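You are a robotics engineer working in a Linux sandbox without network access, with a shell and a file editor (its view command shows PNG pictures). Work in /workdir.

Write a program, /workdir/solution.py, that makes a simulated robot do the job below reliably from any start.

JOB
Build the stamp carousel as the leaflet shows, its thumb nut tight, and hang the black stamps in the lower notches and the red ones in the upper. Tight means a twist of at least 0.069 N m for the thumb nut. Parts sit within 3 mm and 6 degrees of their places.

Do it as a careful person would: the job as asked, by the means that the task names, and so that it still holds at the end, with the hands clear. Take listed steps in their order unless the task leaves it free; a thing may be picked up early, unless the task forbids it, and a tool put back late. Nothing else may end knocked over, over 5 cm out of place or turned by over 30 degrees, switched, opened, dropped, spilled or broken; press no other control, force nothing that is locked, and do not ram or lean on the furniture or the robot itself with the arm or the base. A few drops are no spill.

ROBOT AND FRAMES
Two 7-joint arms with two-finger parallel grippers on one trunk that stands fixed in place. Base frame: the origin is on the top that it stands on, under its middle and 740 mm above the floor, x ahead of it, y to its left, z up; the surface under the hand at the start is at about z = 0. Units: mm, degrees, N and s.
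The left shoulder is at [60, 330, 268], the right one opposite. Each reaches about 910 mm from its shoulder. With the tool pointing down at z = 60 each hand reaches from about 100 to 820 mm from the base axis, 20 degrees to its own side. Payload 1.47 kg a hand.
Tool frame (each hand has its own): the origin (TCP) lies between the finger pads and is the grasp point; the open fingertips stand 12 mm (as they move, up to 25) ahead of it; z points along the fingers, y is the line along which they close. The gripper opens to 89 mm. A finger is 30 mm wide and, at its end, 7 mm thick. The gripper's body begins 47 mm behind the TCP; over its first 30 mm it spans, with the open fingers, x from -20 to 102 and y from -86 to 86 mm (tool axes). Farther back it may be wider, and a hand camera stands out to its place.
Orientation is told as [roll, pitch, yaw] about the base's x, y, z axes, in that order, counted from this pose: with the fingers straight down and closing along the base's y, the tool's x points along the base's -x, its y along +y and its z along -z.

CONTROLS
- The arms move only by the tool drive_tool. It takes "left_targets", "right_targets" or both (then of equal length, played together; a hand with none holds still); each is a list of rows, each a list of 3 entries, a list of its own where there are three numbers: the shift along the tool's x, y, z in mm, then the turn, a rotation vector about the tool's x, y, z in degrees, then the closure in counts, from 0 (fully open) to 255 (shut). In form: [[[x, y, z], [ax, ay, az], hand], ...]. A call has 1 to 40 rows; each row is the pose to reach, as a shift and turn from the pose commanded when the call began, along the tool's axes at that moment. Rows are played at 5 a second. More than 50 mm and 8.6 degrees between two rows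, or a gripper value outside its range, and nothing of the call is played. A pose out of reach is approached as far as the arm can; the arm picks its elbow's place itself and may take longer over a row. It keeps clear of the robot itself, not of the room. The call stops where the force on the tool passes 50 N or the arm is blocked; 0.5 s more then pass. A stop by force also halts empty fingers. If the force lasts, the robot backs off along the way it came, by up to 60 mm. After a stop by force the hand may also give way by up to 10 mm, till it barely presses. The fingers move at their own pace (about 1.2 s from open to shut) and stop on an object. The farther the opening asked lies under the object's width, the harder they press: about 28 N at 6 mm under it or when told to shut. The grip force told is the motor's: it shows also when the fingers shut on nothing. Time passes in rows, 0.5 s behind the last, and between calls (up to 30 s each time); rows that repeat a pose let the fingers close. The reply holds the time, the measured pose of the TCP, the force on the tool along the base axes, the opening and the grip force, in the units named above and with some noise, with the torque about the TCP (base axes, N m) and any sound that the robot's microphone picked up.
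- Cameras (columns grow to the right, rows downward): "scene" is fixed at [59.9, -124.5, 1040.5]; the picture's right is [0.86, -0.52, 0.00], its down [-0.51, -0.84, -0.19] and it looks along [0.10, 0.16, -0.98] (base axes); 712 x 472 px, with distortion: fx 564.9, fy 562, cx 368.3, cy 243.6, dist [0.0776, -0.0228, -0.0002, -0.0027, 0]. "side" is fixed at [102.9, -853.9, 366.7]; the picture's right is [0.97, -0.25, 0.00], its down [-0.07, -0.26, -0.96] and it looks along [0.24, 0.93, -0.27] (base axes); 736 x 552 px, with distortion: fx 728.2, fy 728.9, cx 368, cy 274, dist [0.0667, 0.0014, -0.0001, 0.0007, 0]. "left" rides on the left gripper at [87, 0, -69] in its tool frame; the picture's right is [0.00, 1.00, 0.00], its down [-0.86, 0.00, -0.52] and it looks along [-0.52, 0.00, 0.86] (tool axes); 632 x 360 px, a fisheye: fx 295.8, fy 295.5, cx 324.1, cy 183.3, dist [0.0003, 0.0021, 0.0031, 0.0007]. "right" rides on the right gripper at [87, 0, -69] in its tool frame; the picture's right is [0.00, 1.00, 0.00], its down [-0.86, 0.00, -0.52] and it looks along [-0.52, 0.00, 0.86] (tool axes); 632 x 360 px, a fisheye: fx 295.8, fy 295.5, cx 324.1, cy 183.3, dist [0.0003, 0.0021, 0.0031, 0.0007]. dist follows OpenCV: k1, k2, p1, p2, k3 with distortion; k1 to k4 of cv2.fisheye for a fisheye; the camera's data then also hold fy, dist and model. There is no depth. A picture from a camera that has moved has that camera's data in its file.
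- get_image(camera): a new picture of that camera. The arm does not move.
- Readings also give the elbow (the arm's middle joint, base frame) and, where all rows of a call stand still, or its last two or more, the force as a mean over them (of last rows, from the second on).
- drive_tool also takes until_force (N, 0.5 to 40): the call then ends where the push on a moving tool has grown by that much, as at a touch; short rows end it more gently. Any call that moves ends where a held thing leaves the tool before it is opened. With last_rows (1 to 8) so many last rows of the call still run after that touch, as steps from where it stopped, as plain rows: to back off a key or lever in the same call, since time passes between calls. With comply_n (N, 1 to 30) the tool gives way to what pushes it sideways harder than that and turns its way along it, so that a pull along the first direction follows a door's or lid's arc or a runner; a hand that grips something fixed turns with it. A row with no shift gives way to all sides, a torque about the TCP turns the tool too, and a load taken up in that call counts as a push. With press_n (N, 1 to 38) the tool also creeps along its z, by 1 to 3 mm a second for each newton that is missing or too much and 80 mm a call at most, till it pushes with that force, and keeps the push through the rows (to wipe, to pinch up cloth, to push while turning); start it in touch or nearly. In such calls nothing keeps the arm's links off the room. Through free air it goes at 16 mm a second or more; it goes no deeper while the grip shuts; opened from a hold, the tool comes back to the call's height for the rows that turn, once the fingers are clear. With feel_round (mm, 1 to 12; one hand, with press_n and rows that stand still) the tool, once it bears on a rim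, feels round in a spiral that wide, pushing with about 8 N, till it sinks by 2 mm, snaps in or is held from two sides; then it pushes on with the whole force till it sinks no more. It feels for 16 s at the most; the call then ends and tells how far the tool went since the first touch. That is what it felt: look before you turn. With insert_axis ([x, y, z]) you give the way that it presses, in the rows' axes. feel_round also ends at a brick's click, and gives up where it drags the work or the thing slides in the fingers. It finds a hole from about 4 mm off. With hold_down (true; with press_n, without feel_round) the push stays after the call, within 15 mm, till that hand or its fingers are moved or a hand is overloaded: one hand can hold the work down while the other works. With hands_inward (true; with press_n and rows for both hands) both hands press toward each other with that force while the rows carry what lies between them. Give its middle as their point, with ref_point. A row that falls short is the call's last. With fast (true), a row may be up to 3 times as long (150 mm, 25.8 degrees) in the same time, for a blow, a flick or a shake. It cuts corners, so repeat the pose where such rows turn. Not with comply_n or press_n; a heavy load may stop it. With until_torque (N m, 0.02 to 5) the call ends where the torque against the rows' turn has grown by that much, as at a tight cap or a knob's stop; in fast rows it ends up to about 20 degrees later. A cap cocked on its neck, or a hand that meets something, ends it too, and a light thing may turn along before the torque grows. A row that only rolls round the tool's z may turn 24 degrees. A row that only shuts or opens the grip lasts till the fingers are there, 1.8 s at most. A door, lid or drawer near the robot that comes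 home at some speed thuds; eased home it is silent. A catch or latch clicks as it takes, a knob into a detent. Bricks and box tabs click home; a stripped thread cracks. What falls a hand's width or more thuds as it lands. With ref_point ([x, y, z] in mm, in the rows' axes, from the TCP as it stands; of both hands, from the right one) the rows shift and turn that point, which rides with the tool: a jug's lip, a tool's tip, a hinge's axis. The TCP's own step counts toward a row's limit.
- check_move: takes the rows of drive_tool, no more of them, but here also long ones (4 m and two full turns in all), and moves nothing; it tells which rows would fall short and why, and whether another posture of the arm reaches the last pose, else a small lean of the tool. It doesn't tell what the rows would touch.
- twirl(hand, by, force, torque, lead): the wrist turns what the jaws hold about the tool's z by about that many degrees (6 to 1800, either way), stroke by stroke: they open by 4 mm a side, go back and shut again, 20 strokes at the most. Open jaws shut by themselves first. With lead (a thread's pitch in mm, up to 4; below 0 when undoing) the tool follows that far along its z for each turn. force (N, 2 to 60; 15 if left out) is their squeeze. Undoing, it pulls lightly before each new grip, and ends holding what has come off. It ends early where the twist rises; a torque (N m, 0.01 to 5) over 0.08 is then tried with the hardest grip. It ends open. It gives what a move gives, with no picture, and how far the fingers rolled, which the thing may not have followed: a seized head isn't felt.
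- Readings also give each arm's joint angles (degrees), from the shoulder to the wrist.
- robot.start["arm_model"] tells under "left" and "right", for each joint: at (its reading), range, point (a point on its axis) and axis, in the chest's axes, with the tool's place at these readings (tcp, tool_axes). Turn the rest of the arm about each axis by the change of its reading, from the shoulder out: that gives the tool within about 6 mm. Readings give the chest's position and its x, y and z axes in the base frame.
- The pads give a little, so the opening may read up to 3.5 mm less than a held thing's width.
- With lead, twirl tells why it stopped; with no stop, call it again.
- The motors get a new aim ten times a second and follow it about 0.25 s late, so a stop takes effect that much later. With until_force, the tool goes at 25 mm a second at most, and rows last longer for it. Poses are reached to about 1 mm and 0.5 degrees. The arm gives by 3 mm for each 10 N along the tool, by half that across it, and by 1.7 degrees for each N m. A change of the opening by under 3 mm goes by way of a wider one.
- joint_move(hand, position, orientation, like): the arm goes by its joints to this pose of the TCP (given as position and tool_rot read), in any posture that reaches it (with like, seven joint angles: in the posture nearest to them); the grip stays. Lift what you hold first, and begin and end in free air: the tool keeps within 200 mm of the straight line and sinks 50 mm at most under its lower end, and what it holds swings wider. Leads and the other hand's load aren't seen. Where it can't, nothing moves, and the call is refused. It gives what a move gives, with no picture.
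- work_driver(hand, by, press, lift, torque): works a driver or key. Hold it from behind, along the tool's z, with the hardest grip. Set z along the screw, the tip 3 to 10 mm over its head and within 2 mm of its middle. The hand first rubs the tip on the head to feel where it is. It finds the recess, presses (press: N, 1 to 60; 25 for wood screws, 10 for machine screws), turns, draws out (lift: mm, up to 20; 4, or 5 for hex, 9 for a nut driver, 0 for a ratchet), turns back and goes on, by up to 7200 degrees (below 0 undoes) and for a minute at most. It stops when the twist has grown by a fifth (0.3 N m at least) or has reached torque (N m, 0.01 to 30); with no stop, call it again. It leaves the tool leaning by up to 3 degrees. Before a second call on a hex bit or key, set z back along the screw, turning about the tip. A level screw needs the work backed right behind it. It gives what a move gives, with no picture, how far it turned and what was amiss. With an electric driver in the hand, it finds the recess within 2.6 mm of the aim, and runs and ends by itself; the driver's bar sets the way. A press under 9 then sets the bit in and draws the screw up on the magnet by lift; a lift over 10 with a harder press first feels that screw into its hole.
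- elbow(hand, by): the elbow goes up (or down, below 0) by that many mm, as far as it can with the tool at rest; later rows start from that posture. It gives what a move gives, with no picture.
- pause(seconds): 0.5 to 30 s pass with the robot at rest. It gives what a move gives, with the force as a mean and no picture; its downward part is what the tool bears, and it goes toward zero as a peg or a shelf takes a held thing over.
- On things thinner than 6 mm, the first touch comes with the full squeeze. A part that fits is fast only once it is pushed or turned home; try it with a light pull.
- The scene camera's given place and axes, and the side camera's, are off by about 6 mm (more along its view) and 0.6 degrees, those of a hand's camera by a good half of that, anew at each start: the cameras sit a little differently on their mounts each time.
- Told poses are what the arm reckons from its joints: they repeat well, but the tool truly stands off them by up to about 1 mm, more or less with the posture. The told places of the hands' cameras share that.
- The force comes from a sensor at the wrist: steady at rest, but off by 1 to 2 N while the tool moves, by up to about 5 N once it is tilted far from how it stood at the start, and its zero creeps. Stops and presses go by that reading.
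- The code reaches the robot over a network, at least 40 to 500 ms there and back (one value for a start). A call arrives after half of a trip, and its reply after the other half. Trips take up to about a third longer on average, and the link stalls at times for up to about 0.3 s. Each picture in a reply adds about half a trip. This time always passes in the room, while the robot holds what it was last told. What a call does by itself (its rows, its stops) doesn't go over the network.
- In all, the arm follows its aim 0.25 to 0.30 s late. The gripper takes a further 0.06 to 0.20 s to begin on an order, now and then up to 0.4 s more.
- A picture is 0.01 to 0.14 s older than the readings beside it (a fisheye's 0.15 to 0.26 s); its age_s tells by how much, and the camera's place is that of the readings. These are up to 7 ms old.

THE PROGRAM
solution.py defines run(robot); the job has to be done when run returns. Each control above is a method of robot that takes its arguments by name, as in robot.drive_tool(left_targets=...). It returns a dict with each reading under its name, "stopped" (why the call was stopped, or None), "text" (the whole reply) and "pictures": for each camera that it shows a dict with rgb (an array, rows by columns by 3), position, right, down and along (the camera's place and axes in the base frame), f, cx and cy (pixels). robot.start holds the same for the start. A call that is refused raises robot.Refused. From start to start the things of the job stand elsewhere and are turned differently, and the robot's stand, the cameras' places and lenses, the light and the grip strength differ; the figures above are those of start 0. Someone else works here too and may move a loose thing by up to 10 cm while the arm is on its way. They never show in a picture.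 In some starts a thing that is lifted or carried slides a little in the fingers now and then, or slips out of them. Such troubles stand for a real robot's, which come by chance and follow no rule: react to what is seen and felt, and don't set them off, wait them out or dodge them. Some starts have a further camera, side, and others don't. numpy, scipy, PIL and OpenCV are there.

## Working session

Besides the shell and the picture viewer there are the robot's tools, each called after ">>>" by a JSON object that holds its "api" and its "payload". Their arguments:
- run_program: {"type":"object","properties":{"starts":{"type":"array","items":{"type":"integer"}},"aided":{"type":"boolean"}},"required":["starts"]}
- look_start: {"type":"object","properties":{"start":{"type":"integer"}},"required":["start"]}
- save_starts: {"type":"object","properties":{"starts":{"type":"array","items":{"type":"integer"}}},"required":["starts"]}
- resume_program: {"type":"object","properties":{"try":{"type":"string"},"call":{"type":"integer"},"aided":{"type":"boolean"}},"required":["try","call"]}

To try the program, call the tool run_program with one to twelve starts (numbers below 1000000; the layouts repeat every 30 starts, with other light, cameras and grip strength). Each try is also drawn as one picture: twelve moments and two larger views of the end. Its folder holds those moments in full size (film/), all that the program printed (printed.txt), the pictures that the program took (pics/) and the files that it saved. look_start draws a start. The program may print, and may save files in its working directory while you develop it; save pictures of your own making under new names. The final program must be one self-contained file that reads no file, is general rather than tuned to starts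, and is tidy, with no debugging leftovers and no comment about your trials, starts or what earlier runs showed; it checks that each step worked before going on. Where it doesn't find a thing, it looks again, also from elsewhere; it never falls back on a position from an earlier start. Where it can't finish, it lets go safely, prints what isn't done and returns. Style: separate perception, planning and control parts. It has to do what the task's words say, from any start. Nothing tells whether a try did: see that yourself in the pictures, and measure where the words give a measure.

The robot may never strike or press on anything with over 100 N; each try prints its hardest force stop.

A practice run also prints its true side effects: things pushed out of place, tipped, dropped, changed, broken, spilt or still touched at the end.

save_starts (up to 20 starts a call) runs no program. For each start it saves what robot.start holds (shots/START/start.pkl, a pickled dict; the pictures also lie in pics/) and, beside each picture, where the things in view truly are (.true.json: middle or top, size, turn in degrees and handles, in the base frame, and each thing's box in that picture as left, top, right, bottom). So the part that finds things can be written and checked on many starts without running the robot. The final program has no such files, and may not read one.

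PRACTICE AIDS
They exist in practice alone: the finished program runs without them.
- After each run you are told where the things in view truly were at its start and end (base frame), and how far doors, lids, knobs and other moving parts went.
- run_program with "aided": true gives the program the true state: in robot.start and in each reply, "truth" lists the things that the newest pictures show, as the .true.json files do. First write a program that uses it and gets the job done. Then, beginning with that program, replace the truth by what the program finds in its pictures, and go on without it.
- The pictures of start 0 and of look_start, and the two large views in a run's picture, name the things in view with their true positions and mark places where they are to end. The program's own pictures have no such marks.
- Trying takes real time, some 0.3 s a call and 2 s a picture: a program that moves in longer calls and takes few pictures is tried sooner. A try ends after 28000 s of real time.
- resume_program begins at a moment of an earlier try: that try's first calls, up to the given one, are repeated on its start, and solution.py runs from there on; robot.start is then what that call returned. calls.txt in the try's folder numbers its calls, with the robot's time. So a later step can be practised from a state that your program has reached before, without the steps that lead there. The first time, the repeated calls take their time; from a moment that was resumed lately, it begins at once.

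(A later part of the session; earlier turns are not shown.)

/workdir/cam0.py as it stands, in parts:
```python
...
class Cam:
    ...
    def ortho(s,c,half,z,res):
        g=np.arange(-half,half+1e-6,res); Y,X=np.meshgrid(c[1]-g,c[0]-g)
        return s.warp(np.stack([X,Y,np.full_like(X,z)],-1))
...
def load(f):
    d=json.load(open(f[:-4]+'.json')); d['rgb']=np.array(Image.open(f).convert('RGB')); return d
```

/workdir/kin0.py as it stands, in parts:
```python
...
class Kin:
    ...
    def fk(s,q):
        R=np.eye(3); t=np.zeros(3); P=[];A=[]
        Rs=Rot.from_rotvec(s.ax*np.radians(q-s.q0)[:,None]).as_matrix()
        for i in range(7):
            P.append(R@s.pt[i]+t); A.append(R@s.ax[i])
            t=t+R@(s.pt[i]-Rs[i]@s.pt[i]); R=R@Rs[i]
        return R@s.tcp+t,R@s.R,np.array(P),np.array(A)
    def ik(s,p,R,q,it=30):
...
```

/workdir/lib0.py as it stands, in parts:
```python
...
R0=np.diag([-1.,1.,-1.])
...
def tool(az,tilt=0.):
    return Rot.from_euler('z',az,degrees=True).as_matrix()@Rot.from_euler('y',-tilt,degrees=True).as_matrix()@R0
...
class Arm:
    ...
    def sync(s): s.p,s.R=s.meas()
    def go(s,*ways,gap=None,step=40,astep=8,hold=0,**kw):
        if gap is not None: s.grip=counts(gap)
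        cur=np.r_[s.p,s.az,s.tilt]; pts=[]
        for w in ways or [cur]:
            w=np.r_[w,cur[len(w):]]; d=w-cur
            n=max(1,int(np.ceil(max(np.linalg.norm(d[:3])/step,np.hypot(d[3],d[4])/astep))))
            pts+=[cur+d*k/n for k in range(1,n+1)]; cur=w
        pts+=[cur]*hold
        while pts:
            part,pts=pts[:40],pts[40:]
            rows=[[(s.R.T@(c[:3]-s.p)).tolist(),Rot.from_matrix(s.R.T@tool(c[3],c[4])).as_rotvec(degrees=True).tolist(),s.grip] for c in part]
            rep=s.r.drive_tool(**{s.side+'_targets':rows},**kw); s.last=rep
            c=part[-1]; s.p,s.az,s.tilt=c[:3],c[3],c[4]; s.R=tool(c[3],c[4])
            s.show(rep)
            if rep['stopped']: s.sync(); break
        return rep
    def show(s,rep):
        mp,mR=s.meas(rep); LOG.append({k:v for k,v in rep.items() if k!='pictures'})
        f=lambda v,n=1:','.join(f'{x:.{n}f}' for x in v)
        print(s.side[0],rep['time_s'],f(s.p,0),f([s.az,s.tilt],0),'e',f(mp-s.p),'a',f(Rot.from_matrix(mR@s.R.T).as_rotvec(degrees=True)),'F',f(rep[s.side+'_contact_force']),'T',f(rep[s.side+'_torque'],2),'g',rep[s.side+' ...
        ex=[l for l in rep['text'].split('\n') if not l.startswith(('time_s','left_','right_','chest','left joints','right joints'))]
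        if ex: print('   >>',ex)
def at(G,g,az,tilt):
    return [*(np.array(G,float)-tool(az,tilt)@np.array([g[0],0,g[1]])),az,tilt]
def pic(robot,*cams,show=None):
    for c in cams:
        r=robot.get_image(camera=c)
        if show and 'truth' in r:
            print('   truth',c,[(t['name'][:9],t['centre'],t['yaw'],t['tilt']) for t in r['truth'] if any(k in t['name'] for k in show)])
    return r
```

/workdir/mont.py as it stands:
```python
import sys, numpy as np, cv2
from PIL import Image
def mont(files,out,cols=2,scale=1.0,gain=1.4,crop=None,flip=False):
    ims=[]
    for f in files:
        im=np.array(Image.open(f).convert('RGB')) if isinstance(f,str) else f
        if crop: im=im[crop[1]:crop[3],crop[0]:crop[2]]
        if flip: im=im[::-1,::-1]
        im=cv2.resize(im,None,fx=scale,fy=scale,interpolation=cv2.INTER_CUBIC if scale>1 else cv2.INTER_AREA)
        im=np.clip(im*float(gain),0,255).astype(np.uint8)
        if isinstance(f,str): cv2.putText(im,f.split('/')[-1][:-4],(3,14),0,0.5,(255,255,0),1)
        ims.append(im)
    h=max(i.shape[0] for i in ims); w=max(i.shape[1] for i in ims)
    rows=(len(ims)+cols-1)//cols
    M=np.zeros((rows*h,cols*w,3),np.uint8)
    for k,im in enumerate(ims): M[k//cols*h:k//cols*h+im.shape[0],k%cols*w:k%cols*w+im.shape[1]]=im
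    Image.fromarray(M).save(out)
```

View /workdir/tmp/a.png

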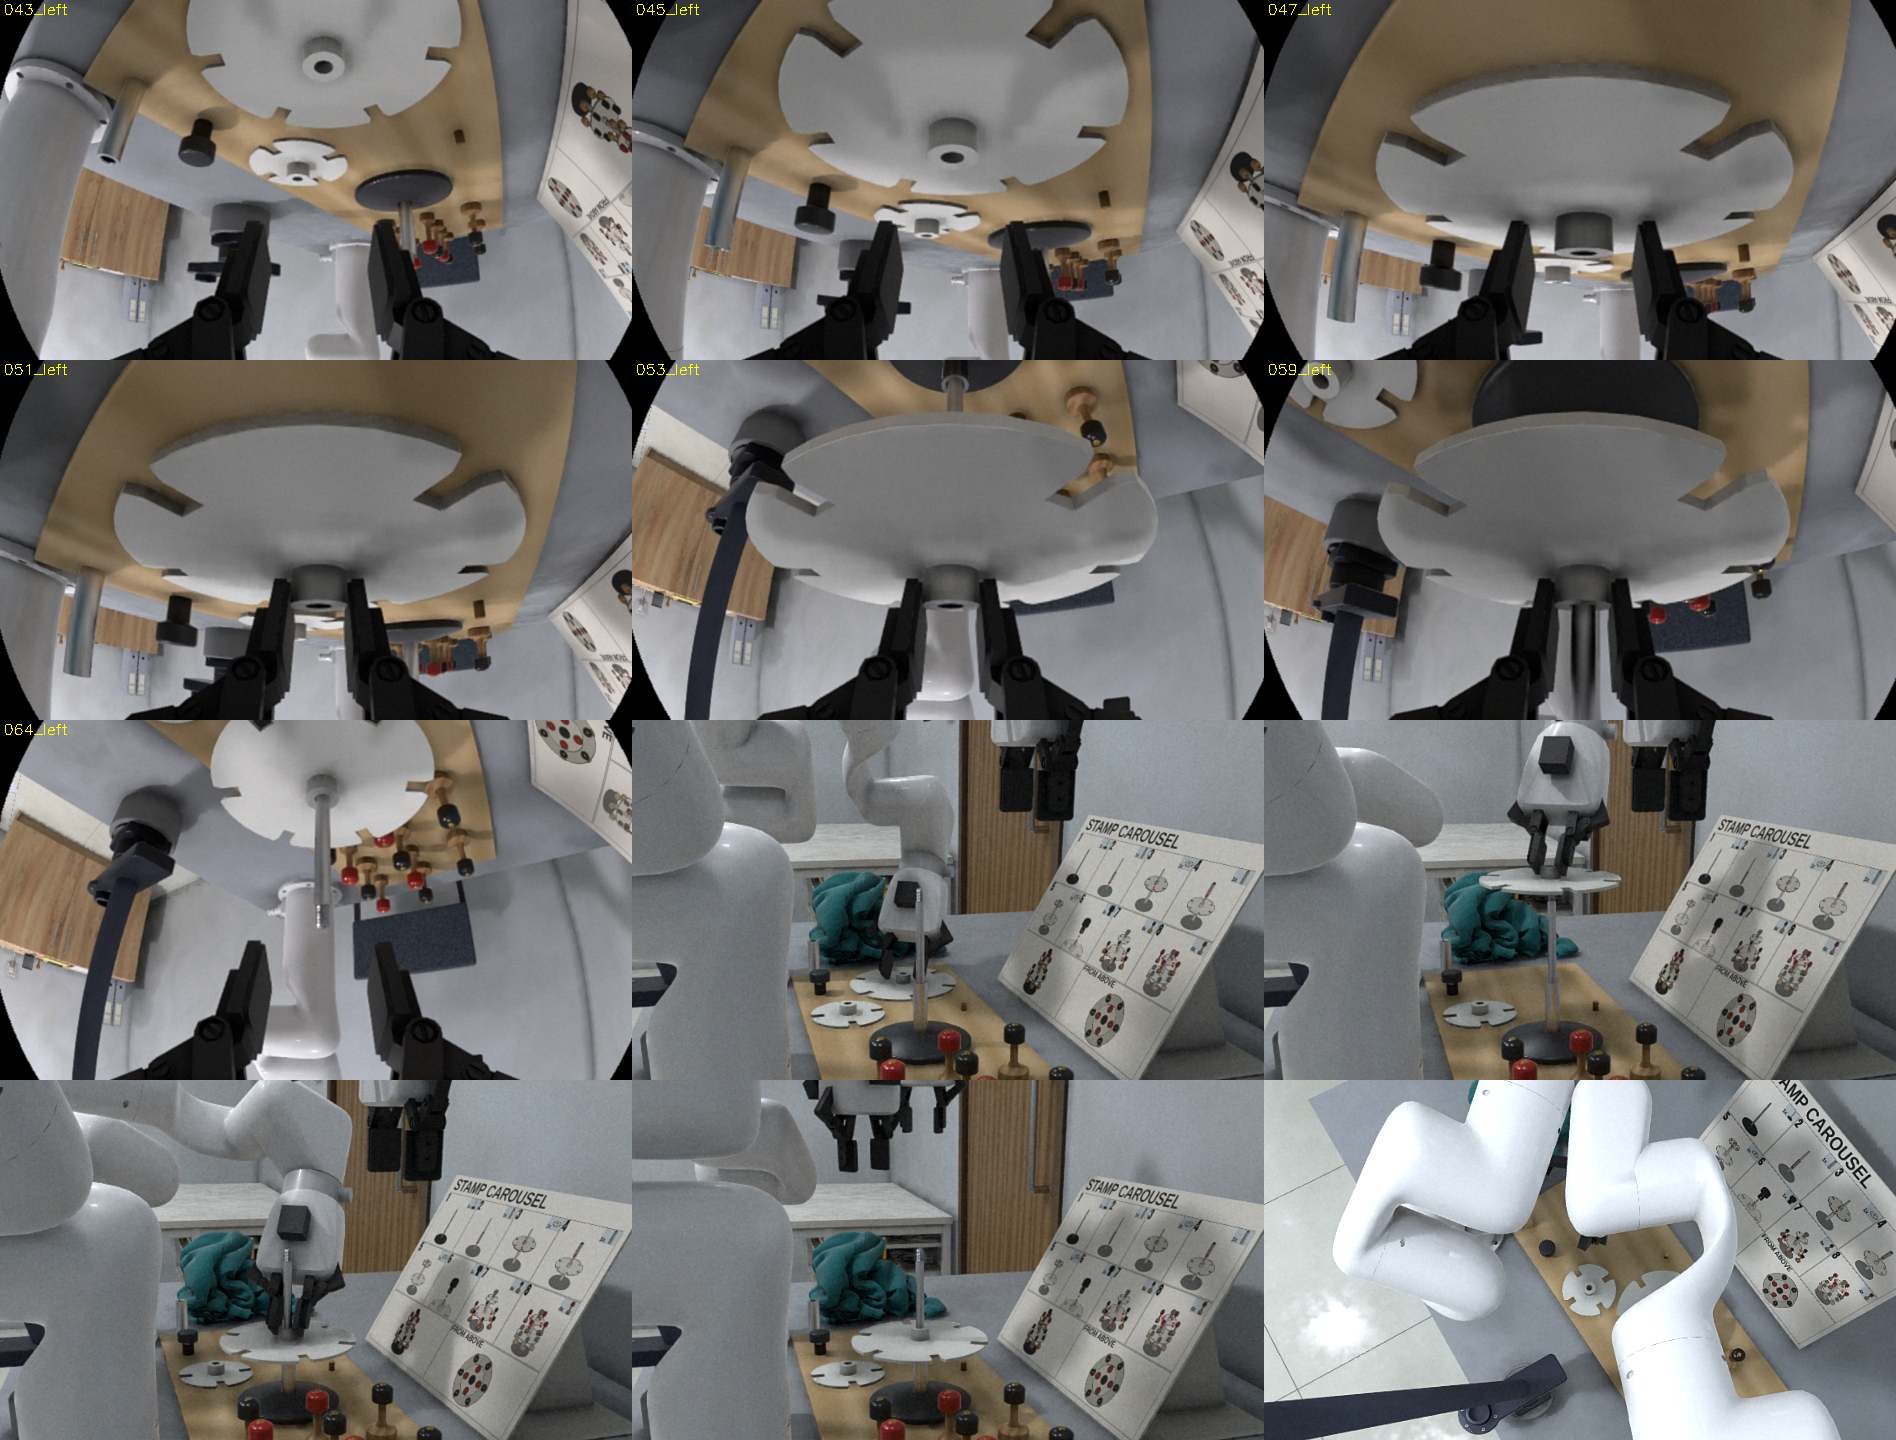

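```bash
cd /workdir
cat > k1.py <<'EOF'
from kin0 import *
S=pickle.load(open('shots/0/start.pkl','rb'))
k=Kin(S['arm_model']['left'])
for q in ([-60,-30,0,120,0,90,-120],[-90,-30,0,120,0,90,-120],[-45,-30,0,120,0,90,0],[0,-30,0,120,0,90,0],[0,-60,0,120,0,120,0]):
    p,R,P,A=k.fk(np.array(q,float)); print(q,np.round(p),np.round(Rot.from_matrix(R@np.diag([-1,1,-1])).as_euler('xyz',degrees=True)),np.round(P[3]))
k=Kin(S['arm_model']['right'])
for q in ([-60,-30,0,120,0,90,-120],[0,-30,0,120,0,90,0],[30,-30,0,120,0,90,0]):
    p,R,P,A=k.fk(np.array(q,float)); print(q,np.round(p),np.round(Rot.from_matrix(R@np.diag([-1,1,-1])).as_euler('xyz',degrees=True)),np.round(P[3]))
EOF
python3 k1.py; python3 - <<'EOF'
import pickle
for i in (0,1,3,10,18): 
    s=pickle.load(open(f'/workdir/shots/{i}/start.pkl','rb')); print(s['left_joint angles'],s['right_joint angles'])
EOF
```

```text
[-60, -30, 0, 120, 0, 90, -120] [219. 605. 379.] [ -0.  -0. 120.] [  9. 242. 548.]
[-90, -30, 0, 120, 0, 90, -120] [ 60. 647. 379.] [ -0.  -0. 150.] [ 60. 229. 548.]
[-45, -30, 0, 120, 0, 90, 0] [284. 555. 379.] [  -0.    0. -135.] [-11. 258. 548.]
[0, -30, 0, 120, 0, 90, 0] [377. 330. 379.] [  -0.    0. -180.] [-41. 330. 548.]
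[0, -60, 0, 120, 0, 120, 0] [166. 330. 452.] [   0.    0. -180.] [-168.  330.  460.]
[-60, -30, 0, 120, 0, 90, -120] [ 219. -605.  379.] [   0.   -0. -120.] [   9. -243.  548.]
[0, -30, 0, 120, 0, 90, 0] [ 378. -330.  379.] [ -0.   0. 180.] [ -41. -330.  548.]
[30, -30, 0, 120, 0, 90, 0] [ 335. -171.  379.] [  -0.    0. -150.] [ -27. -381.  548.]
[4.4, 12.4, 28.2, 95.9, -6.1, 73.1, -146.1] [74.5, -43.3, -40.4, 121.4, -26.4, 93.7, -139.2]
[26.9, -6.7, 1.8, 116.7, 0.2, 70.0, -151.3] [75.6, -40.6, -42.4, 122.9, -26.1, 89.5, -138.9]
[7.9, 11.9, 23.5, 81.0, -4.7, 88.0, -148.9] [61.2, -42.7, -24.2, 127.0, -16.2, 93.1, -137.9]
[27.3, -5.7, 2.3, 114.4, 0.2, 71.3, -150.5] [71.4, -46.5, -42.8, 132.7, -29.7, 85.6, -138.7]
[49.3, -17.1, -11.4, 113.6, -3.4, 83.2, -141.2] [70.4, -48.0, -39.5, 127.9, -28.3, 92.4, -139.7]
```

```bash
cd /workdir; python3 -c "
from cam0 import *; from mont import *
import pickle
ims=[]
for i,z in ((17,-740),(17,0),(18,0),(29,0)):
    d=pickle.load(open(f'shots/{i}/start.pkl','rb'))['pictures']['scene']
    im=Cam(d).ortho((200,0),1200 if z<0 else 900,z,4 if z<0 else 3); n=im.shape[0]; h=1200 if z<0 else 900; r=4 if z<0 else 3
    for v in range(-1200,1201,200):
        k=int((h-v)/r)
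        if 0<=k<n: im[::5,k]=(255,255,0); cv2.putText(im,str(v),(k,12),0,.35,(255,255,0))
        k=int((h+200-v)/r)
        if 0<=k<n: im[k,::5]=(255,255,0); cv2.putText(im,str(v),(0,k),0,.35,(255,255,0))
    ims.append(im[:450])
mont(ims,'tmp/a.png',2,1.2,gain=1.3)
"
```

```text
(no output)
```

View /workdir/tmp/a.png

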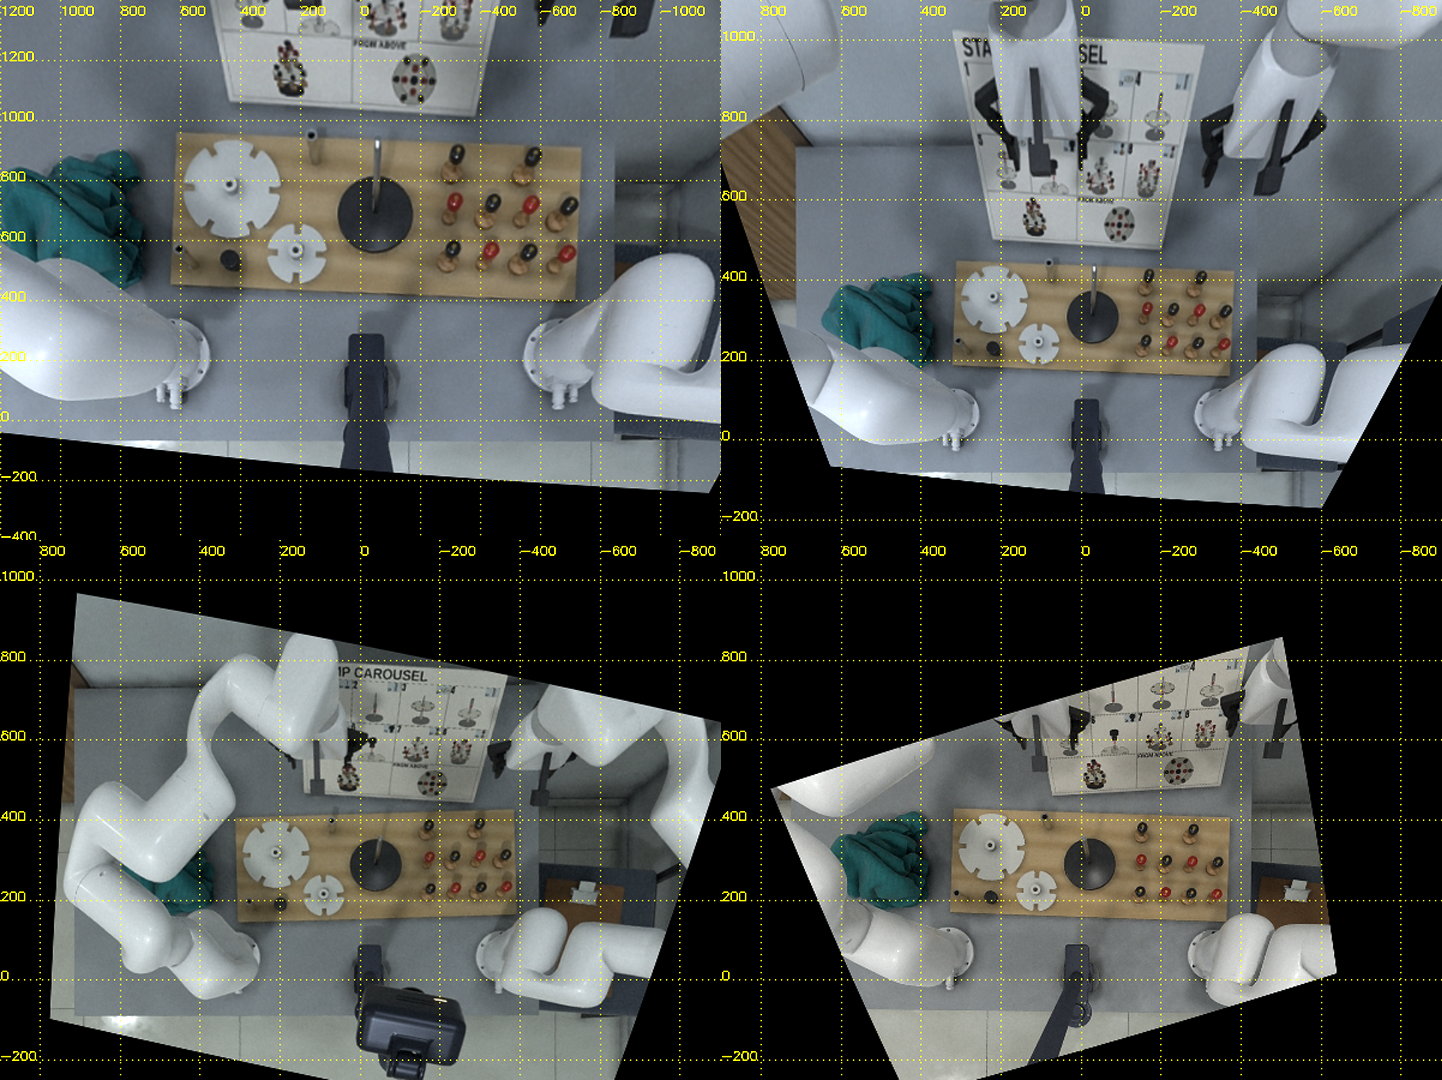

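```bash
cd /workdir
cat >> lib0.py <<'EOF'
def R2rpy(R): return Rot.from_matrix(R@R0).as_euler('xyz',degrees=True).tolist()
def jm(A,w,like):
    R=tool(w[3],w[4]); rep=A.r.joint_move(hand=A.side,position=list(map(float,w[:3])),orientation=R2rpy(R),like=like)
    A.last=rep; A.p=np.array(w[:3],float); A.az,A.tilt=w[3:]; A.R=R; A.show(rep); return rep
def check(A,*ways):
    rows=[[(A.R.T@(np.array(c[:3])-A.p)).tolist(),Rot.from_matrix(A.R.T@tool(c[3],c[4])).as_rotvec(degrees=True).tolist(),A.grip] for c in ways]
    r=A.r.check_move(**{A.side+'_targets':rows}); print('check',np.round(ways[-1]),r['text'][:330]); return r
EOF
cat lib0.py > solution.py; cat >> solution.py <<'EOF'
def run(robot):
    R=Arm(robot,'right',0,0)
    L=Arm(robot,'left',240,35,45)
    F=[271,-16]; D=[294,230]; S=[161,284]; d=[195,110]; N=[165,214]
    L.go([330,100,350,240,0])
    jm(L,[219,605,379,240,0],[-60,-30,0,120,0,90,0])
    R.go([270,-16,330,0,0],gap=45)
    for k in range(2):
      for az,tl in ((0,0),(-60,0),(-90,0),(60,0),(60,20),(90,20),(120,20)):
        r=check(R,[220,150,330,az,0],at([*S,200],(0,12),az,tl),at([*S,62],(0,12),az,tl))
      print({k:v for k,v in r.items() if k!='truth'})
      if k==0: jm(L,[60,647,379,240,0],[-90,-30,0,120,0,90,-30])
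    pic(robot,'scene','side')
EOF
```

```text
(no output)
```

>>> {"api": "resume_program", "payload": {"try": "runs/006_start0", "call": 52, "aided": true}}

```text
start 0: the program ran to its end; ended at 79 s after 20 calls; force stops 0; side effects: none; picture: runs/007_start0/film.png
truly, at the start (base frame, mm): carousel foot middle [271.0, -16.0, 107.0], turned -87.0 degrees; spacer sleeve middle [356.0, 93.0, 41.0], turned -87.0 degrees; large notched disc middle [294.0, 230.0, 17.0], turned -87.0 degrees; black rubber stamp middle [202.0, -145.0, 41.0], turned -87.0 degrees; black rubber stamp middle [208.0, -264.0, 41.0], turned -87.0 degrees; black rubber stamp middle [280.0, -201.0, 41.0], turned -87.0 degrees; black rubber stamp middle [285.0, -321.0, 41.0], turned -87.0 degrees; black rubber stamp middle [352.0, -137.0, 41.0], turned -87.0 degrees; black rubber stamp middle [357.0, -257.0, 41.0], turned -87.0 degrees; spacer sleeve middle [161.0, 284.0, 41.0], turned -87.0 degrees; small notched disc middle [195.0, 110.0, 17.0], turned -87.0 degrees; red rubber stamp middle [205.0, -205.0, 41.0], turned -87.0 degrees; red rubber stamp middle [210.0, -324.0, 41.0], turned -87.0 degrees; red rubber stamp middle [277.0, -141.0, 41.0], turned -87.0 degrees; red rubber stamp middle [282.0, -261.0, 41.0], turned -87.0 degrees; thumb nut middle [165.0, 214.0, 26.0], turned -87.0 degrees
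truly, at the end (base frame, mm): carousel foot middle [271.0, -16.0, 107.0], turned -87.0 degrees; spacer sleeve middle [271.0, -16.0, 59.0], turned -98.0 degrees; large notched disc middle [271.0, -16.0, 100.0], turned -87.0 degrees; black rubber stamp middle [202.0, -145.0, 41.0], turned -87.0 degrees; black rubber stamp middle [208.0, -264.0, 41.0], turned -87.0 degrees; black rubber stamp middle [280.0, -201.0, 41.0], turned -87.0 degrees; black rubber stamp middle [285.0, -321.0, 41.0], turned -87.0 degrees; black rubber stamp middle [352.0, -137.0, 41.0], turned -87.0 degrees; black rubber stamp middle [357.0, -257.0, 41.0], turned -87.0 degrees; spacer sleeve middle [161.0, 284.0, 41.0], turned -87.0 degrees; small notched disc middle [195.0, 110.0, 17.0], turned -87.0 degrees; red rubber stamp middle [205.0, -205.0, 41.0], turned -87.0 degrees; red rubber stamp middle [210.0, -324.0, 41.0], turned -87.0 degrees; red rubber stamp middle [277.0, -141.0, 41.0], turned -87.0 degrees; red rubber stamp middle [282.0, -261.0, 41.0], turned -87.0 degrees; thumb nut middle [165.0, 214.0, 26.0], turned -87.0 degrees
1: joint 1, 7 at its end (1 is at the shoulder); short by 34.0 mm and 22.0 degrees; no clear posture reaches the last pose from here; it does with the tool turned by [-7.0, 12.0, 5.0] degrees about the base axes)', 'pictures': {}}
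l 77.0 60,647,379 240,0 e 1.0,0.0,0.2 a 0.0,-0.1,0.1 F -0.1,0.2,0.4 T -0.04,-0.02,-0.01 g 44.8 0.0 q -93,-30,2,120,1,90,-31 
check [161. 284.  74.   0.   0.] right hand would fall short: row 2, 3 (row 2: the arm would meet the other arm; short by 135.0 mm and 0.0 degrees; no clear posture reaches the last pose from here; it does with the tool turned by [30.0, 0.0, 0.0] degrees about the base axes)
check [161. 284.  74. -60.   0.] right hand would fall short: row 2, 3 (row 2: the arm would meet the other arm; short by 182.0 mm and 0.0 degrees; no clear posture reaches the last pose from here)
check [161. 284.  74. -90.   0.] right hand would fall short: row 2, 3 (row 2: the arm would meet the other arm; short by 135.0 mm and 0.0 degrees; no clear posture reaches the last pose from here)
check [161. 284.  74.  60.   0.] right hand would fall short: row 2, 3 (row 2: the arm would meet the other arm; short by 159.0 mm and 0.0 degrees; no clear posture reaches the last pose from here)
check [159. 280.  73.  60.  20.] right hand would fall short: row 2, 3 (row 2: the arm would meet the other arm; short by 155.0 mm and 18.0 degrees; no clear posture reaches the last pose from here)
check [161. 280.  73.  90.  20.] right hand would fall short: row 1, 2, 3 (row 1: joint 1, 7 at its end (1 is at the shoulder); short by 14.0 mm and 7.0 degrees; no clear posture reaches the last pose from here)
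check [163. 280.  73. 120.  20.] right hand would fall short: row 1, 2, 3 (row 1: joint 1, 7 at its end (1 is at the shoulder); short by 34.0 mm and 22.0 degrees; no clear posture reaches the last pose from here; it does with the tool turned by [7.0, -12.0, -5.0] degrees about the base axes)
{'stopped': None, 'text': 'right hand would fall short: row 1, 2, 3 (row 1: joint 1, 7 at its end (1 is at the shoulder); short by 34.0 mm and 22.0 degrees; no clear posture reaches the last pose from here; it does with the tool turned by [7.0, -12.0, -5.0] degrees about the base axes)', 'right hand would fall short': 'row 1, 2, 3 (row 1: joint 1, 7 at its end (1 is at the shoulder); short by 34.0 mm and 22.0 degrees; no clear posture reaches the last pose from here; it does with the tool turned by [7.0, -12.0, -5.0] degrees about the base axes)', 'pictures': {}}
```

```bash
cd /workdir; head -10 runs/007_start0/printed.txt | cut -c1-300; python3 -c "
from mont import *; import glob
f=sorted(glob.glob('runs/007_start0/pics/*.png'))
mont(f[-2:],'tmp/a.png',2,1.0,gain=1.3)
"
```

```text
l 69.6 330,100,350 240,0 e -0.4,-1.0,0.0 a 0.1,0.2,-0.3 F 0.2,0.2,0.3 T -0.03,0.03,-0.01 g 44.8 0.1 q -59,-68,48,114,49,114,49 
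l 72.3 219,605,379 240,0 e 0.8,-0.2,0.7 a 0.1,-0.0,0.1 F -0.2,0.1,0.6 T -0.03,-0.03,-0.01 g 44.8 0.0 q -58,-30,-1,120,-0,90,1 
r 74.2 270,-16,330 0,0 e -0.9,0.9,-0.5 a -0.2,-0.1,0.1 F -0.2,0.8,-0.2 T -0.07,-0.01,0.01 g 45.6 0.1 q 85,-22,-24,120,-9,81,-116 
check [161. 284.  74.   0.   0.] right hand would fall short: row 2, 3 (row 2: the arm would meet the other arm; short by 148.0 mm and 0.0 degrees; no clear posture reaches the last pose from here; it does with the tool turned by [30.0, 0.0, 0.0] degrees about the base axes)
check [161. 284.  74. -60.   0.] right hand would fall short: row 2, 3 (row 2: the arm would meet the other arm; short by 159.0 mm and 0.0 degrees; no clear posture reaches the last pose from here)
check [161. 284.  74. -90.   0.] right hand would fall short: row 2, 3 (row 2: the arm would meet the other arm; short by 123.0 mm and 0.0 degrees; no clear posture reaches the last pose from here)
check [161. 284.  74.  60.   0.] right hand would fall short: row 2, 3 (row 2: the arm would meet the other arm; short by 138.0 mm and 0.0 degrees; no clear posture reaches the last pose from here)
check [159. 280.  73.  60.  20.] right hand would fall short: row 2, 3 (row 2: the arm would meet the other arm; short by 136.0 mm and 15.0 degrees; no clear posture reaches the last pose from here)
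check [161. 280.  73.  90.  20.] right hand would fall short: row 1, 2, 3 (row 1: joint 1, 7 at its end (1 is at the shoulder); short by 14.0 mm and 7.0 degrees; no clear posture reaches the last pose from here)
check [163. 280.  73. 120.  20.] right hand would fall short: row 1, 2, 3 (row 1: joint 1, 7 at its end (1 is at the shoulder); short by 34.0 mm and 22.0 degrees; no clear posture reaches the last pose from here; it does with the tool turned by [-7.0, 12.0, 5.0] degrees about the base axes)
```

View /workdir/tmp/a.png

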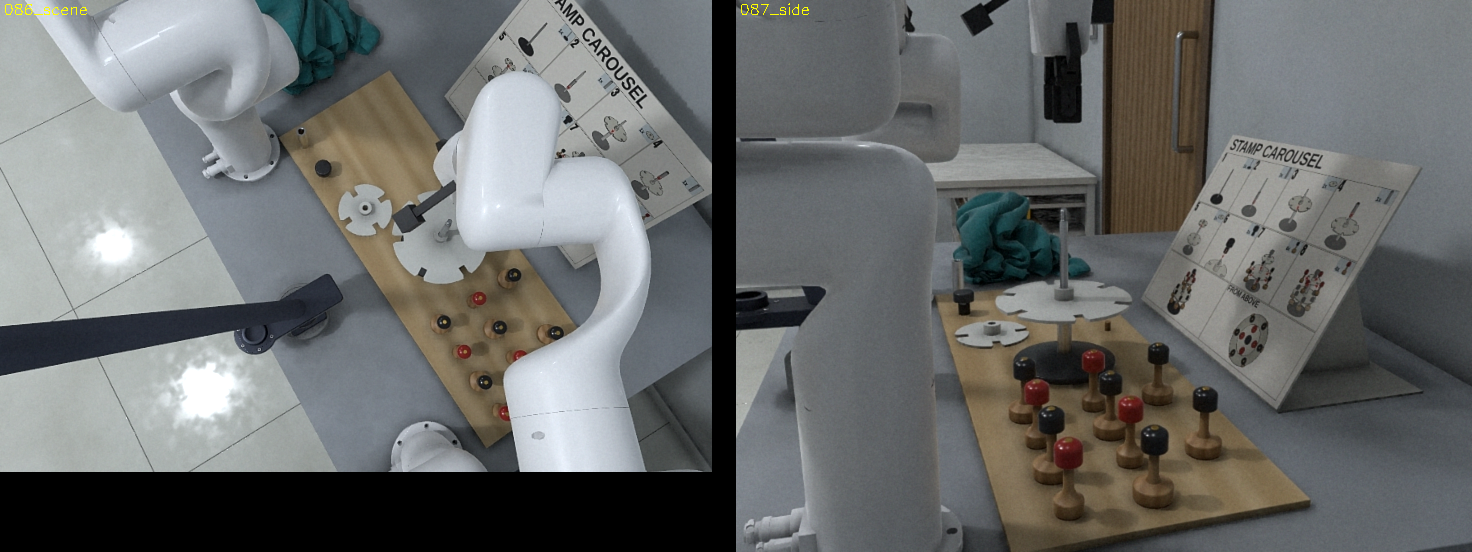

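```bash
cd /workdir
cat > k1.py <<'EOF'
from kin0 import *
S=pickle.load(open('shots/0/start.pkl','rb'))
k=Kin(S['arm_model']['left'])
for p,az,q in (([300,560,380],240,[80,-35,-100,120,-30,90,100]),([300,560,380],0,[80,-35,-100,120,-30,90,-150]),([250,600,380],200,[80,-35,-120,120,-30,90,40])):
    q,e=k.ik(np.array(p,float),tool(az,0),np.array(q,float),100); print(p,az,np.round(q).tolist(),e,np.round(k.fk(q)[2][3]))
EOF
python3 k1.py
cat lib0.py > solution.py; cat >> solution.py <<'EOF'
def run(robot):
    R=Arm(robot,'right',0,0)
    L=Arm(robot,'left',240,35,45)
    F=[271,-16]; D=[294,230]; S=[161,284]; d=[195,110]; N=[165,214]
    g=(-2,12)
    L.go([300,250,250,200,40],at([*S,130],g,200,40)); pic(robot,'left')
    L.go(at([*S,55],g,200,40),step=10,until_force=4); pic(robot,'left')
    L.go(gap=11)
    L.go(at([*S,100],g,200,40),[280,220,270,220,40],at([F[0]+2.0,F[1],207+47+8],g,240,40)); pic(robot,'left',show=['foot','sleeve'])
    for z in (250,244,238,232,220):
        L.go(at([F[0]+2.0,F[1],z],g,240,40),step=2,until_force=3); 
    pic(robot,'left',show=['foot','sleeve'])
    L.go(at([F[0]+2.0,F[1],150],g,240,40),step=5,until_force=4); pic(robot,'left',show=['foot','sleeve'])
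EOF
```

```text
[300, 560, 380] 240 [42.0, -56.0, -45.0, 114.0, -38.0, 108.0, 59.0] 0.04948071800281263 [-82. 505. 463.]
[300, 560, 380] 0 [50.0, -63.0, -44.0, 113.0, -43.0, 114.0, -175.0] 0.19215767833480035 [-69. 539. 436.]
[250, 600, 380] 200 [21.0, -49.0, -43.0, 115.0, -32.0, 103.0, 1.0] 0.0006810407390392195 [-112.  435.  487.]
```

>>> {"api": "resume_program", "payload": {"try": "runs/006_start0", "call": 52, "aided": true}}

```text
start 0: the program ran to its end; ended at 91 s after 15 calls; force stops 0; side effects: sc foot is still touched; picture: runs/008_start0/film.png
truly, at the start (base frame, mm): carousel foot middle [271.0, -16.0, 107.0], turned -87.0 degrees; spacer sleeve middle [356.0, 93.0, 41.0], turned -87.0 degrees; large notched disc middle [294.0, 230.0, 17.0], turned -87.0 degrees; black rubber stamp middle [202.0, -145.0, 41.0], turned -87.0 degrees; black rubber stamp middle [208.0, -264.0, 41.0], turned -87.0 degrees; black rubber stamp middle [280.0, -201.0, 41.0], turned -87.0 degrees; black rubber stamp middle [285.0, -321.0, 41.0], turned -87.0 degrees; black rubber stamp middle [352.0, -137.0, 41.0], turned -87.0 degrees; black rubber stamp middle [357.0, -257.0, 41.0], turned -87.0 degrees; spacer sleeve middle [161.0, 284.0, 41.0], turned -87.0 degrees; small notched disc middle [195.0, 110.0, 17.0], turned -87.0 degrees; red rubber stamp middle [205.0, -205.0, 41.0], turned -87.0 degrees; red rubber stamp middle [210.0, -324.0, 41.0], turned -87.0 degrees; red rubber stamp middle [277.0, -141.0, 41.0], turned -87.0 degrees; red rubber stamp middle [282.0, -261.0, 41.0], turned -87.0 degrees; thumb nut middle [165.0, 214.0, 26.0], turned -87.0 degrees
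truly, at the end (base frame, mm): carousel foot middle [271.0, -16.0, 107.0], turned -87.0 degrees; spacer sleeve middle [271.0, -16.0, 59.0], turned -98.0 degrees; large notched disc middle [271.0, -16.0, 100.0], turned -87.0 degrees; black rubber stamp middle [202.0, -145.0, 41.0], turned -87.0 degrees; black rubber stamp middle [208.0, -264.0, 41.0], turned -87.0 degrees; black rubber stamp middle [280.0, -201.0, 41.0], turned -87.0 degrees; black rubber stamp middle [285.0, -321.0, 41.0], turned -87.0 degrees; black rubber stamp middle [352.0, -137.0, 41.0], turned -87.0 degrees; black rubber stamp middle [357.0, -257.0, 41.0], turned -87.0 degrees; spacer sleeve middle [161.0, 284.0, 41.0], turned -87.0 degrees; small notched disc middle [195.0, 110.0, 17.0], turned -87.0 degrees; red rubber stamp middle [205.0, -205.0, 41.0], turned -87.0 degrees; red rubber stamp middle [210.0, -324.0, 41.0], turned -87.0 degrees; red rubber stamp middle [277.0, -141.0, 41.0], turned -87.0 degrees; red rubber stamp middle [282.0, -261.0, 41.0], turned -87.0 degrees; thumb nut middle [165.0, 214.0, 26.0], turned -87.0 degrees
l 70.8 170,287,138 200,40 e 0.1,-0.6,0.1 a -0.0,-0.1,-0.2 F 0.0,0.1,0.7 T 0.00,-0.07,0.00 g 44.8 0.1 q -56,-50,54,160,32,101,-17 
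l 73.4 170,287,63 200,40 e 0.2,-0.6,40.3 a 0.0,-0.0,-0.2 F 0.1,0.2,0.3 T -0.02,-0.03,0.02 g 44.8 0.0 q -58,-44,60,163,35,93,-16 
   >> ["left hand out of reach, approached as far as the arm can: row 5 (row 5: the arm would meet the robot's body; short by 12.0 mm and 0.0 degrees)"]
l 75.1 170,287,63 200,40 e 0.3,-0.5,40.3 a 0.0,-0.1,-0.2 F -0.1,0.1,0.4 T -0.01,-0.05,0.01 g 10.8 0.0 q -58,-44,60,163,35,93,-16 
l 79.6 278,-8,270 240,40 e -0.3,-1.1,41.2 a 0.1,0.2,-0.1 F 0.1,-0.2,0.1 T 0.02,-0.01,-0.03 g 10.8 0.1 q -2,-26,32,132,54,81,73 
   truth left [('carousel ', [271.0, -16.0, 107.0], -87.0, 0), ('spacer sl', [271.0, -16.0, 59.0], -98.0, 0), ('spacer sl', [161.0, 284.0, 41.0], -87.0, 0)]
l 81.8 278,-8,258 240,40 e -0.8,-1.3,40.2 a 0.0,-0.0,0.0 F 0.5,0.1,0.5 T 0.02,0.03,-0.04 g 10.8 0.0 q -2,-26,32,133,55,79,71 
l 83.1 278,-8,252 240,40 e -0.5,-1.1,39.5 a 0.0,0.1,0.0 F 0.3,-0.1,0.6 T 0.06,-0.01,-0.03 g 10.8 0.0 q -2,-26,32,134,55,78,71 
l 84.4 278,-8,246 240,40 e -0.5,-0.8,39.7 a 0.0,-0.0,0.0 F 0.3,-0.2,0.9 T 0.09,-0.02,-0.05 g 10.8 0.2 q -3,-26,34,135,56,78,70 
l 85.7 278,-8,240 240,40 e -0.1,-0.8,40.5 a 0.0,0.1,0.0 F 0.2,-0.2,0.3 T 0.03,-0.01,-0.03 g 10.8 0.2 q -3,-26,34,135,56,77,69 
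l 87.6 278,-8,228 240,40 e 0.1,-0.7,40.2 a 0.0,-0.0,0.0 F 0.1,0.1,0.3 T 0.01,-0.01,-0.01 g 10.8 0.1 q -3,-25,35,137,56,76,68 
   truth left [('carousel ', [271.0, -16.0, 107.0], -87.0, 0), ('spacer sl', [271.0, -16.0, 59.0], -98.0, 0), ('spacer sl', [161.0, 284.0, 41.0], -87.0, 0)]
l 90.5 278,-8,158 240,40 e -0.3,-1.1,70.7 a 0.0,0.1,0.0 F -0.1,0.0,0.2 T 0.02,0.02,-0.05 g 10.8 0.6 q -2,-22,37,140,58,70,65 stopped in row 10 (left hand): the force on the tool changed by as much as was asked; the commanded pose now lies on the row's line, as far along as the tool got
   >> ["stopped in row 10 (left hand): the force on the tool changed by as much as was asked; the commanded pose now lies on the row's line, as far along as the tool got"]
   truth left [('carousel ', [271.0, -16.0, 107.0], -87.0, 0), ('spacer sl', [271.0, -16.0, 59.0], -98.0, 0), ('spacer sl', [161.0, 284.0, 41.0], -87.0, 0)]
```

```bash
cd /workdir
cat >> lib0.py <<'EOF'
def check(A,*ways):
    rows=[[(A.R.T@(np.array(c[:3])-A.p)).tolist(),Rot.from_matrix(A.R.T@tool(c[3],c[4])).as_rotvec(degrees=True).tolist(),A.grip] for c in ways]
    r=A.r.check_move(**{A.side+'_targets':rows}); t=r['text']
    for a,b in (('hand would fall short',''),('the arm would meet',''),('degrees','d'),('no clear posture reaches the last pose from here','NOPOST'),('about the base axes',''),('it does with the tool turned by','ok if')): t=t.replace(a,b)
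    print(np.round(ways[-1]).astype(int).tolist(),t[:170]); return r
EOF
cat lib0.py > solution.py; cat >> solution.py <<'EOF'
def run(robot):
    R=Arm(robot,'right',0,0)
    L=Arm(robot,'left',240,35,45)
    F=[271,-16]; D=[294,230]; S=[161,284]; d=[195,110]; N=[165,214]
    g=(-2,12)
    L.go([330,100,350,240,0])
    jm(L,[377,330,379,180,0],[0,-30,0,120,0,90,0])
    for az,tl in ((120,40),(140,40),(160,40),(180,40),(200,40),(160,25),(160,50),(180,50)):
        check(L,[300,280,250,az,tl],at([*S,130],g,az,tl),at([*S,58],g,az,tl))
    for az in (90,180,240):
        check(L,[250,214,200,az,0],[*N,55,az,0])
    jm(L,[300,560,380,200,0],[60,-56,-65,114,-48,108,20])
    R.go([270,-16,330,0,0],gap=45)
    for az,tl in ((0,0),(-90,0),(60,20),(70,35),(-200,20),(-200,40),(-250,30)):
        check(R,[220,100,330,az/2,0],[220,150,330,az,0],at([*S,200],g,az,tl),at([*S,58],g,az,tl))
    for az in (60,0,-60,-120,-180):
        check(R,[220,100,330,az/2,0],[220,150,330,az,0],[*N,200,az,0],[*N,55,az,0])
    pic(robot,'scene')
EOF
```

```text
(no output)
```

>>> {"api": "resume_program", "payload": {"try": "runs/006_start0", "call": 52}}

```text
start 0: the program ran to its end; ended at 80 s after 28 calls; force stops 0; side effects: none; picture: runs/009_start0/film.png
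truly, at the start (base frame, mm): carousel foot middle [271.0, -16.0, 107.0], turned -87.0 degrees; spacer sleeve middle [356.0, 93.0, 41.0], turned -87.0 degrees; large notched disc middle [294.0, 230.0, 17.0], turned -87.0 degrees; black rubber stamp middle [202.0, -145.0, 41.0], turned -87.0 degrees; black rubber stamp middle [208.0, -264.0, 41.0], turned -87.0 degrees; black rubber stamp middle [280.0, -201.0, 41.0], turned -87.0 degrees; black rubber stamp middle [285.0, -321.0, 41.0], turned -87.0 degrees; black rubber stamp middle [352.0, -137.0, 41.0], turned -87.0 degrees; black rubber stamp middle [357.0, -257.0, 41.0], turned -87.0 degrees; spacer sleeve middle [161.0, 284.0, 41.0], turned -87.0 degrees; small notched disc middle [195.0, 110.0, 17.0], turned -87.0 degrees; red rubber stamp middle [205.0, -205.0, 41.0], turned -87.0 degrees; red rubber stamp middle [210.0, -324.0, 41.0], turned -87.0 degrees; red rubber stamp middle [277.0, -141.0, 41.0], turned -87.0 degrees; red rubber stamp middle [282.0, -261.0, 41.0], turned -87.0 degrees; thumb nut middle [165.0, 214.0, 26.0], turned -87.0 degrees
truly, at the end (base frame, mm): carousel foot middle [271.0, -16.0, 107.0], turned -87.0 degrees; spacer sleeve middle [271.0, -16.0, 59.0], turned -98.0 degrees; large notched disc middle [271.0, -16.0, 100.0], turned -87.0 degrees; black rubber stamp middle [202.0, -145.0, 41.0], turned -87.0 degrees; black rubber stamp middle [208.0, -264.0, 41.0], turned -87.0 degrees; black rubber stamp middle [280.0, -201.0, 41.0], turned -87.0 degrees; black rubber stamp middle [285.0, -321.0, 41.0], turned -87.0 degrees; black rubber stamp middle [352.0, -137.0, 41.0], turned -87.0 degrees; black rubber stamp middle [357.0, -257.0, 41.0], turned -87.0 degrees; spacer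 sleeve middle [161.0, 284.0, 41.0], turned -87.0 degrees; small notched disc middle [195.0, 110.0, 17.0], turned -87.0 degrees; red rubber stamp middle [205.0, -205.0, 41.0], turned -87.0 degrees; red rubber stamp middle [210.0, -324.0, 41.0], turned -87.0 degrees; red rubber stamp middle [277.0, -141.0, 41.0], turned -87.0 degrees; red rubber stamp middle [282.0, -261.0, 41.0], turned -87.0 degrees; thumb nut middle [165.0, 214.0, 26.0], turned -87.0 degrees
2,-0.2 F -0.3,0.0,0.2 T -0.02,-0.04,-0.01 g 44.8 0.0 q -0,-30,0,120,0,90,-0 
[166, 276, 66, 120, 40] every row is in reach
[168, 278, 66, 140, 40] every row is in reach
[170, 281, 66, 160, 40] every row is in reach
[170, 284, 66, 180, 40] every row is in reach
[170, 287, 66, 200, 40] left : row 3 (row 3:  the robot's body; short by 38.0 mm and 0.0 d; NOPOST; ok if [10.0, -28.0, 0.0] d )
[167, 282, 68, 160, 25] every row is in reach
[171, 280, 64, 160, 50] every row is in reach
[171, 284, 64, 180, 50] every row is in reach
[165, 214, 55, 90, 0] left : row 2 (row 2: joint 2, 4 at its end (1 is at the shoulder); short by 12.0 mm and 0.0 d; another posture of the arm reaches the last pose)
[165, 214, 55, 180, 0] left : row 2 (row 2: joint 2, 4 at its end (1 is at the shoulder); short by 12.0 mm and 0.0 d; another posture of the arm reaches the last pose)
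[165, 214, 55, 240, 0] left : row 2 (row 2: joint 2, 4 at its end (1 is at the shoulder); short by 12.0 mm and 0.0 d; another posture of the arm reaches the last pose)
l 75.2 300,560,380 200,0 e -0.3,0.8,-0.5 a -0.1,-0.1,0.1 F 0.1,0.2,0.3 T -0.04,0.01,0.00 g 44.8 0.1 q 42,-57,-45,114,-38,108,19 
r 77.9 270,-16,330 0,0 e 0.8,-0.9,0.5 a -0.1,-0.0,0.1 F -0.2,0.4,-0.3 T -0.05,-0.03,0.00 g 45.6 0.0 q 85,-22,-24,120,-9,81,-116 
[159, 284, 70, 0, 0] right : row 3, 4 (row 3:  the other arm; short by 37.0 mm and 0.0 d; NOPOST; ok if [30.0, 0.0, 0.0] d )
[161, 286, 70, -90, 0] right : row 3, 4 (row 3:  the other arm; short by 22.0 mm and 0.0 d; NOPOST)
[158, 279, 69, 60, 20] right : row 3, 4 (row 3:  the other arm; short by 36.0 mm and 4.0 d; NOPOST)
[158, 276, 67, 70, 35] right : row 3, 4 (row 3:  the other arm; short by 15.0 mm and 3.0 d; NOPOST)
[167, 282, 69, -200, 20] right : row 2, 3, 4 (row 2: joint 7 at its end (1 is at the shoulder); short by 9.0 mm and 46.0 d; another posture of the arm reaches the last pose)
[170, 281, 66, -200, 40] right : row 2, 3, 4 (row 2: joint 7 at its end (1 is at the shoulder); short by 9.0 mm and 46.0 d; another posture of the arm reaches the last pose)
[164, 277, 67, -250, 30] right : row 4 (row 4:  the robot's body; short by 37.0 mm and 0.0 d; NOPOST; ok if [-7.0, -12.0, -5.0] d )
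[165, 214, 55, 60, 0] every row is in reach
[165, 214, 55, 0, 0] every row is in reach
[165, 214, 55, -60, 0] right : row 3, 4 (row 3:  the other arm; short by 18.0 mm and 0.0 d; NOPOST; ok if [4.0, 14.0, 0.0] d )
[165, 214, 55, -120, 0] every row is in reach
[165, 214, 55, -180, 0] every row is in reach
```

```bash
cd /workdir; cat $(ls -d runs/* | tail -1)/printed.txt | head -14
```

```text
l 69.6 330,100,350 240,0 e -0.4,-1.5,0.9 a -0.3,-0.1,0.0 F 0.4,-0.3,0.6 T 0.01,0.06,-0.01 g 44.8 0.1 q -58,-68,48,114,49,114,49 
l 71.7 377,330,379 180,0 e 0.3,0.3,-0.6 a -0.1,-0.2,-0.2 F -0.3,0.0,0.2 T -0.02,-0.04,-0.01 g 44.8 0.0 q -0,-30,0,120,0,90,-0 
[166, 276, 66, 120, 40] every row is in reach
[168, 278, 66, 140, 40] every row is in reach
[170, 281, 66, 160, 40] every row is in reach
[170, 284, 66, 180, 40] every row is in reach
[170, 287, 66, 200, 40] left : row 3 (row 3:  the robot's body; short by 38.0 mm and 0.0 d; NOPOST; ok if [10.0, -28.0, 0.0] d )
[167, 282, 68, 160, 25] every row is in reach
[171, 280, 64, 160, 50] every row is in reach
[171, 284, 64, 180, 50] every row is in reach
[165, 214, 55, 90, 0] left : row 2 (row 2: joint 2, 4 at its end (1 is at the shoulder); short by 12.0 mm and 0.0 d; another posture of the arm reaches the last pose)
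[165, 214, 55, 180, 0] left : row 2 (row 2: joint 2, 4 at its end (1 is at the shoulder); short by 12.0 mm and 0.0 d; another posture of the arm reaches the last pose)
[165, 214, 55, 240, 0] left : row 2 (row 2: joint 2, 4 at its end (1 is at the shoulder); short by 12.0 mm and 0.0 d; another posture of the arm reaches the last pose)
l 75.2 300,560,380 200,0 e -0.3,0.8,-0.5 a -0.1,-0.1,0.1 F 0.1,0.2,0.3 T -0.04,0.01,0.00 g 44.8 0.1 q 42,-57,-45,114,-38,108,19 
```

```bash
cd /workdir
python3 - <<'EOF'
s=open('/workdir/lib0.py').read()
s=s.replace("            if rep['stopped']: s.sync(); break","            if rep['stopped'] or 'out of reach' in rep['text']: s.sync(); break")
s=s.replace("rep['stopped'] or '')","'STOP' if rep['stopped'] else '')").replace("print('   >>',ex)","print('   >>',[e[:260] for e in ex if 'changed by as much' not in e])")
open('/workdir/lib0.py','w').write(s)
EOF
cat lib0.py > solution.py; cat >> solution.py <<'EOF'
def run(robot):
    R=Arm(robot,'right',0,0)
    L=Arm(robot,'left',240,35,45)
    F=[271,-16]; D=[294,230]; S=[161,284]; d=[195,110]; N=[165,214]
    g=(-2,12)
    L.go([330,100,350,240,0])
    jm(L,[377,330,379,180,0],[0,-30,0,120,0,90,0])
    L.go([300,250,250,160,40],at([*S,130],g,160,40)); pic(robot,'left')
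    L.go(at([*S,55],g,160,40),step=10,until_force=4); pic(robot,'left')
    L.go(gap=11)
    L.go(at([*S,100],g,160,40),[280,220,270,200,40],at([F[0]+2.0,F[1],207+47+8],g,240,40)); pic(robot,'left',show=['foot','sleeve'])
    for z in (250,244,238,232,220):
        L.go(at([F[0]+2.0,F[1],z],g,240,40),step=2,until_force=3); 
    pic(robot,'left',show=['foot','sleeve'])
    L.go(at([F[0]+2.0,F[1],150],g,240,40),step=5,until_force=4); pic(robot,'left',show=['foot','sleeve'])
EOF
```

```text
(no output)
```

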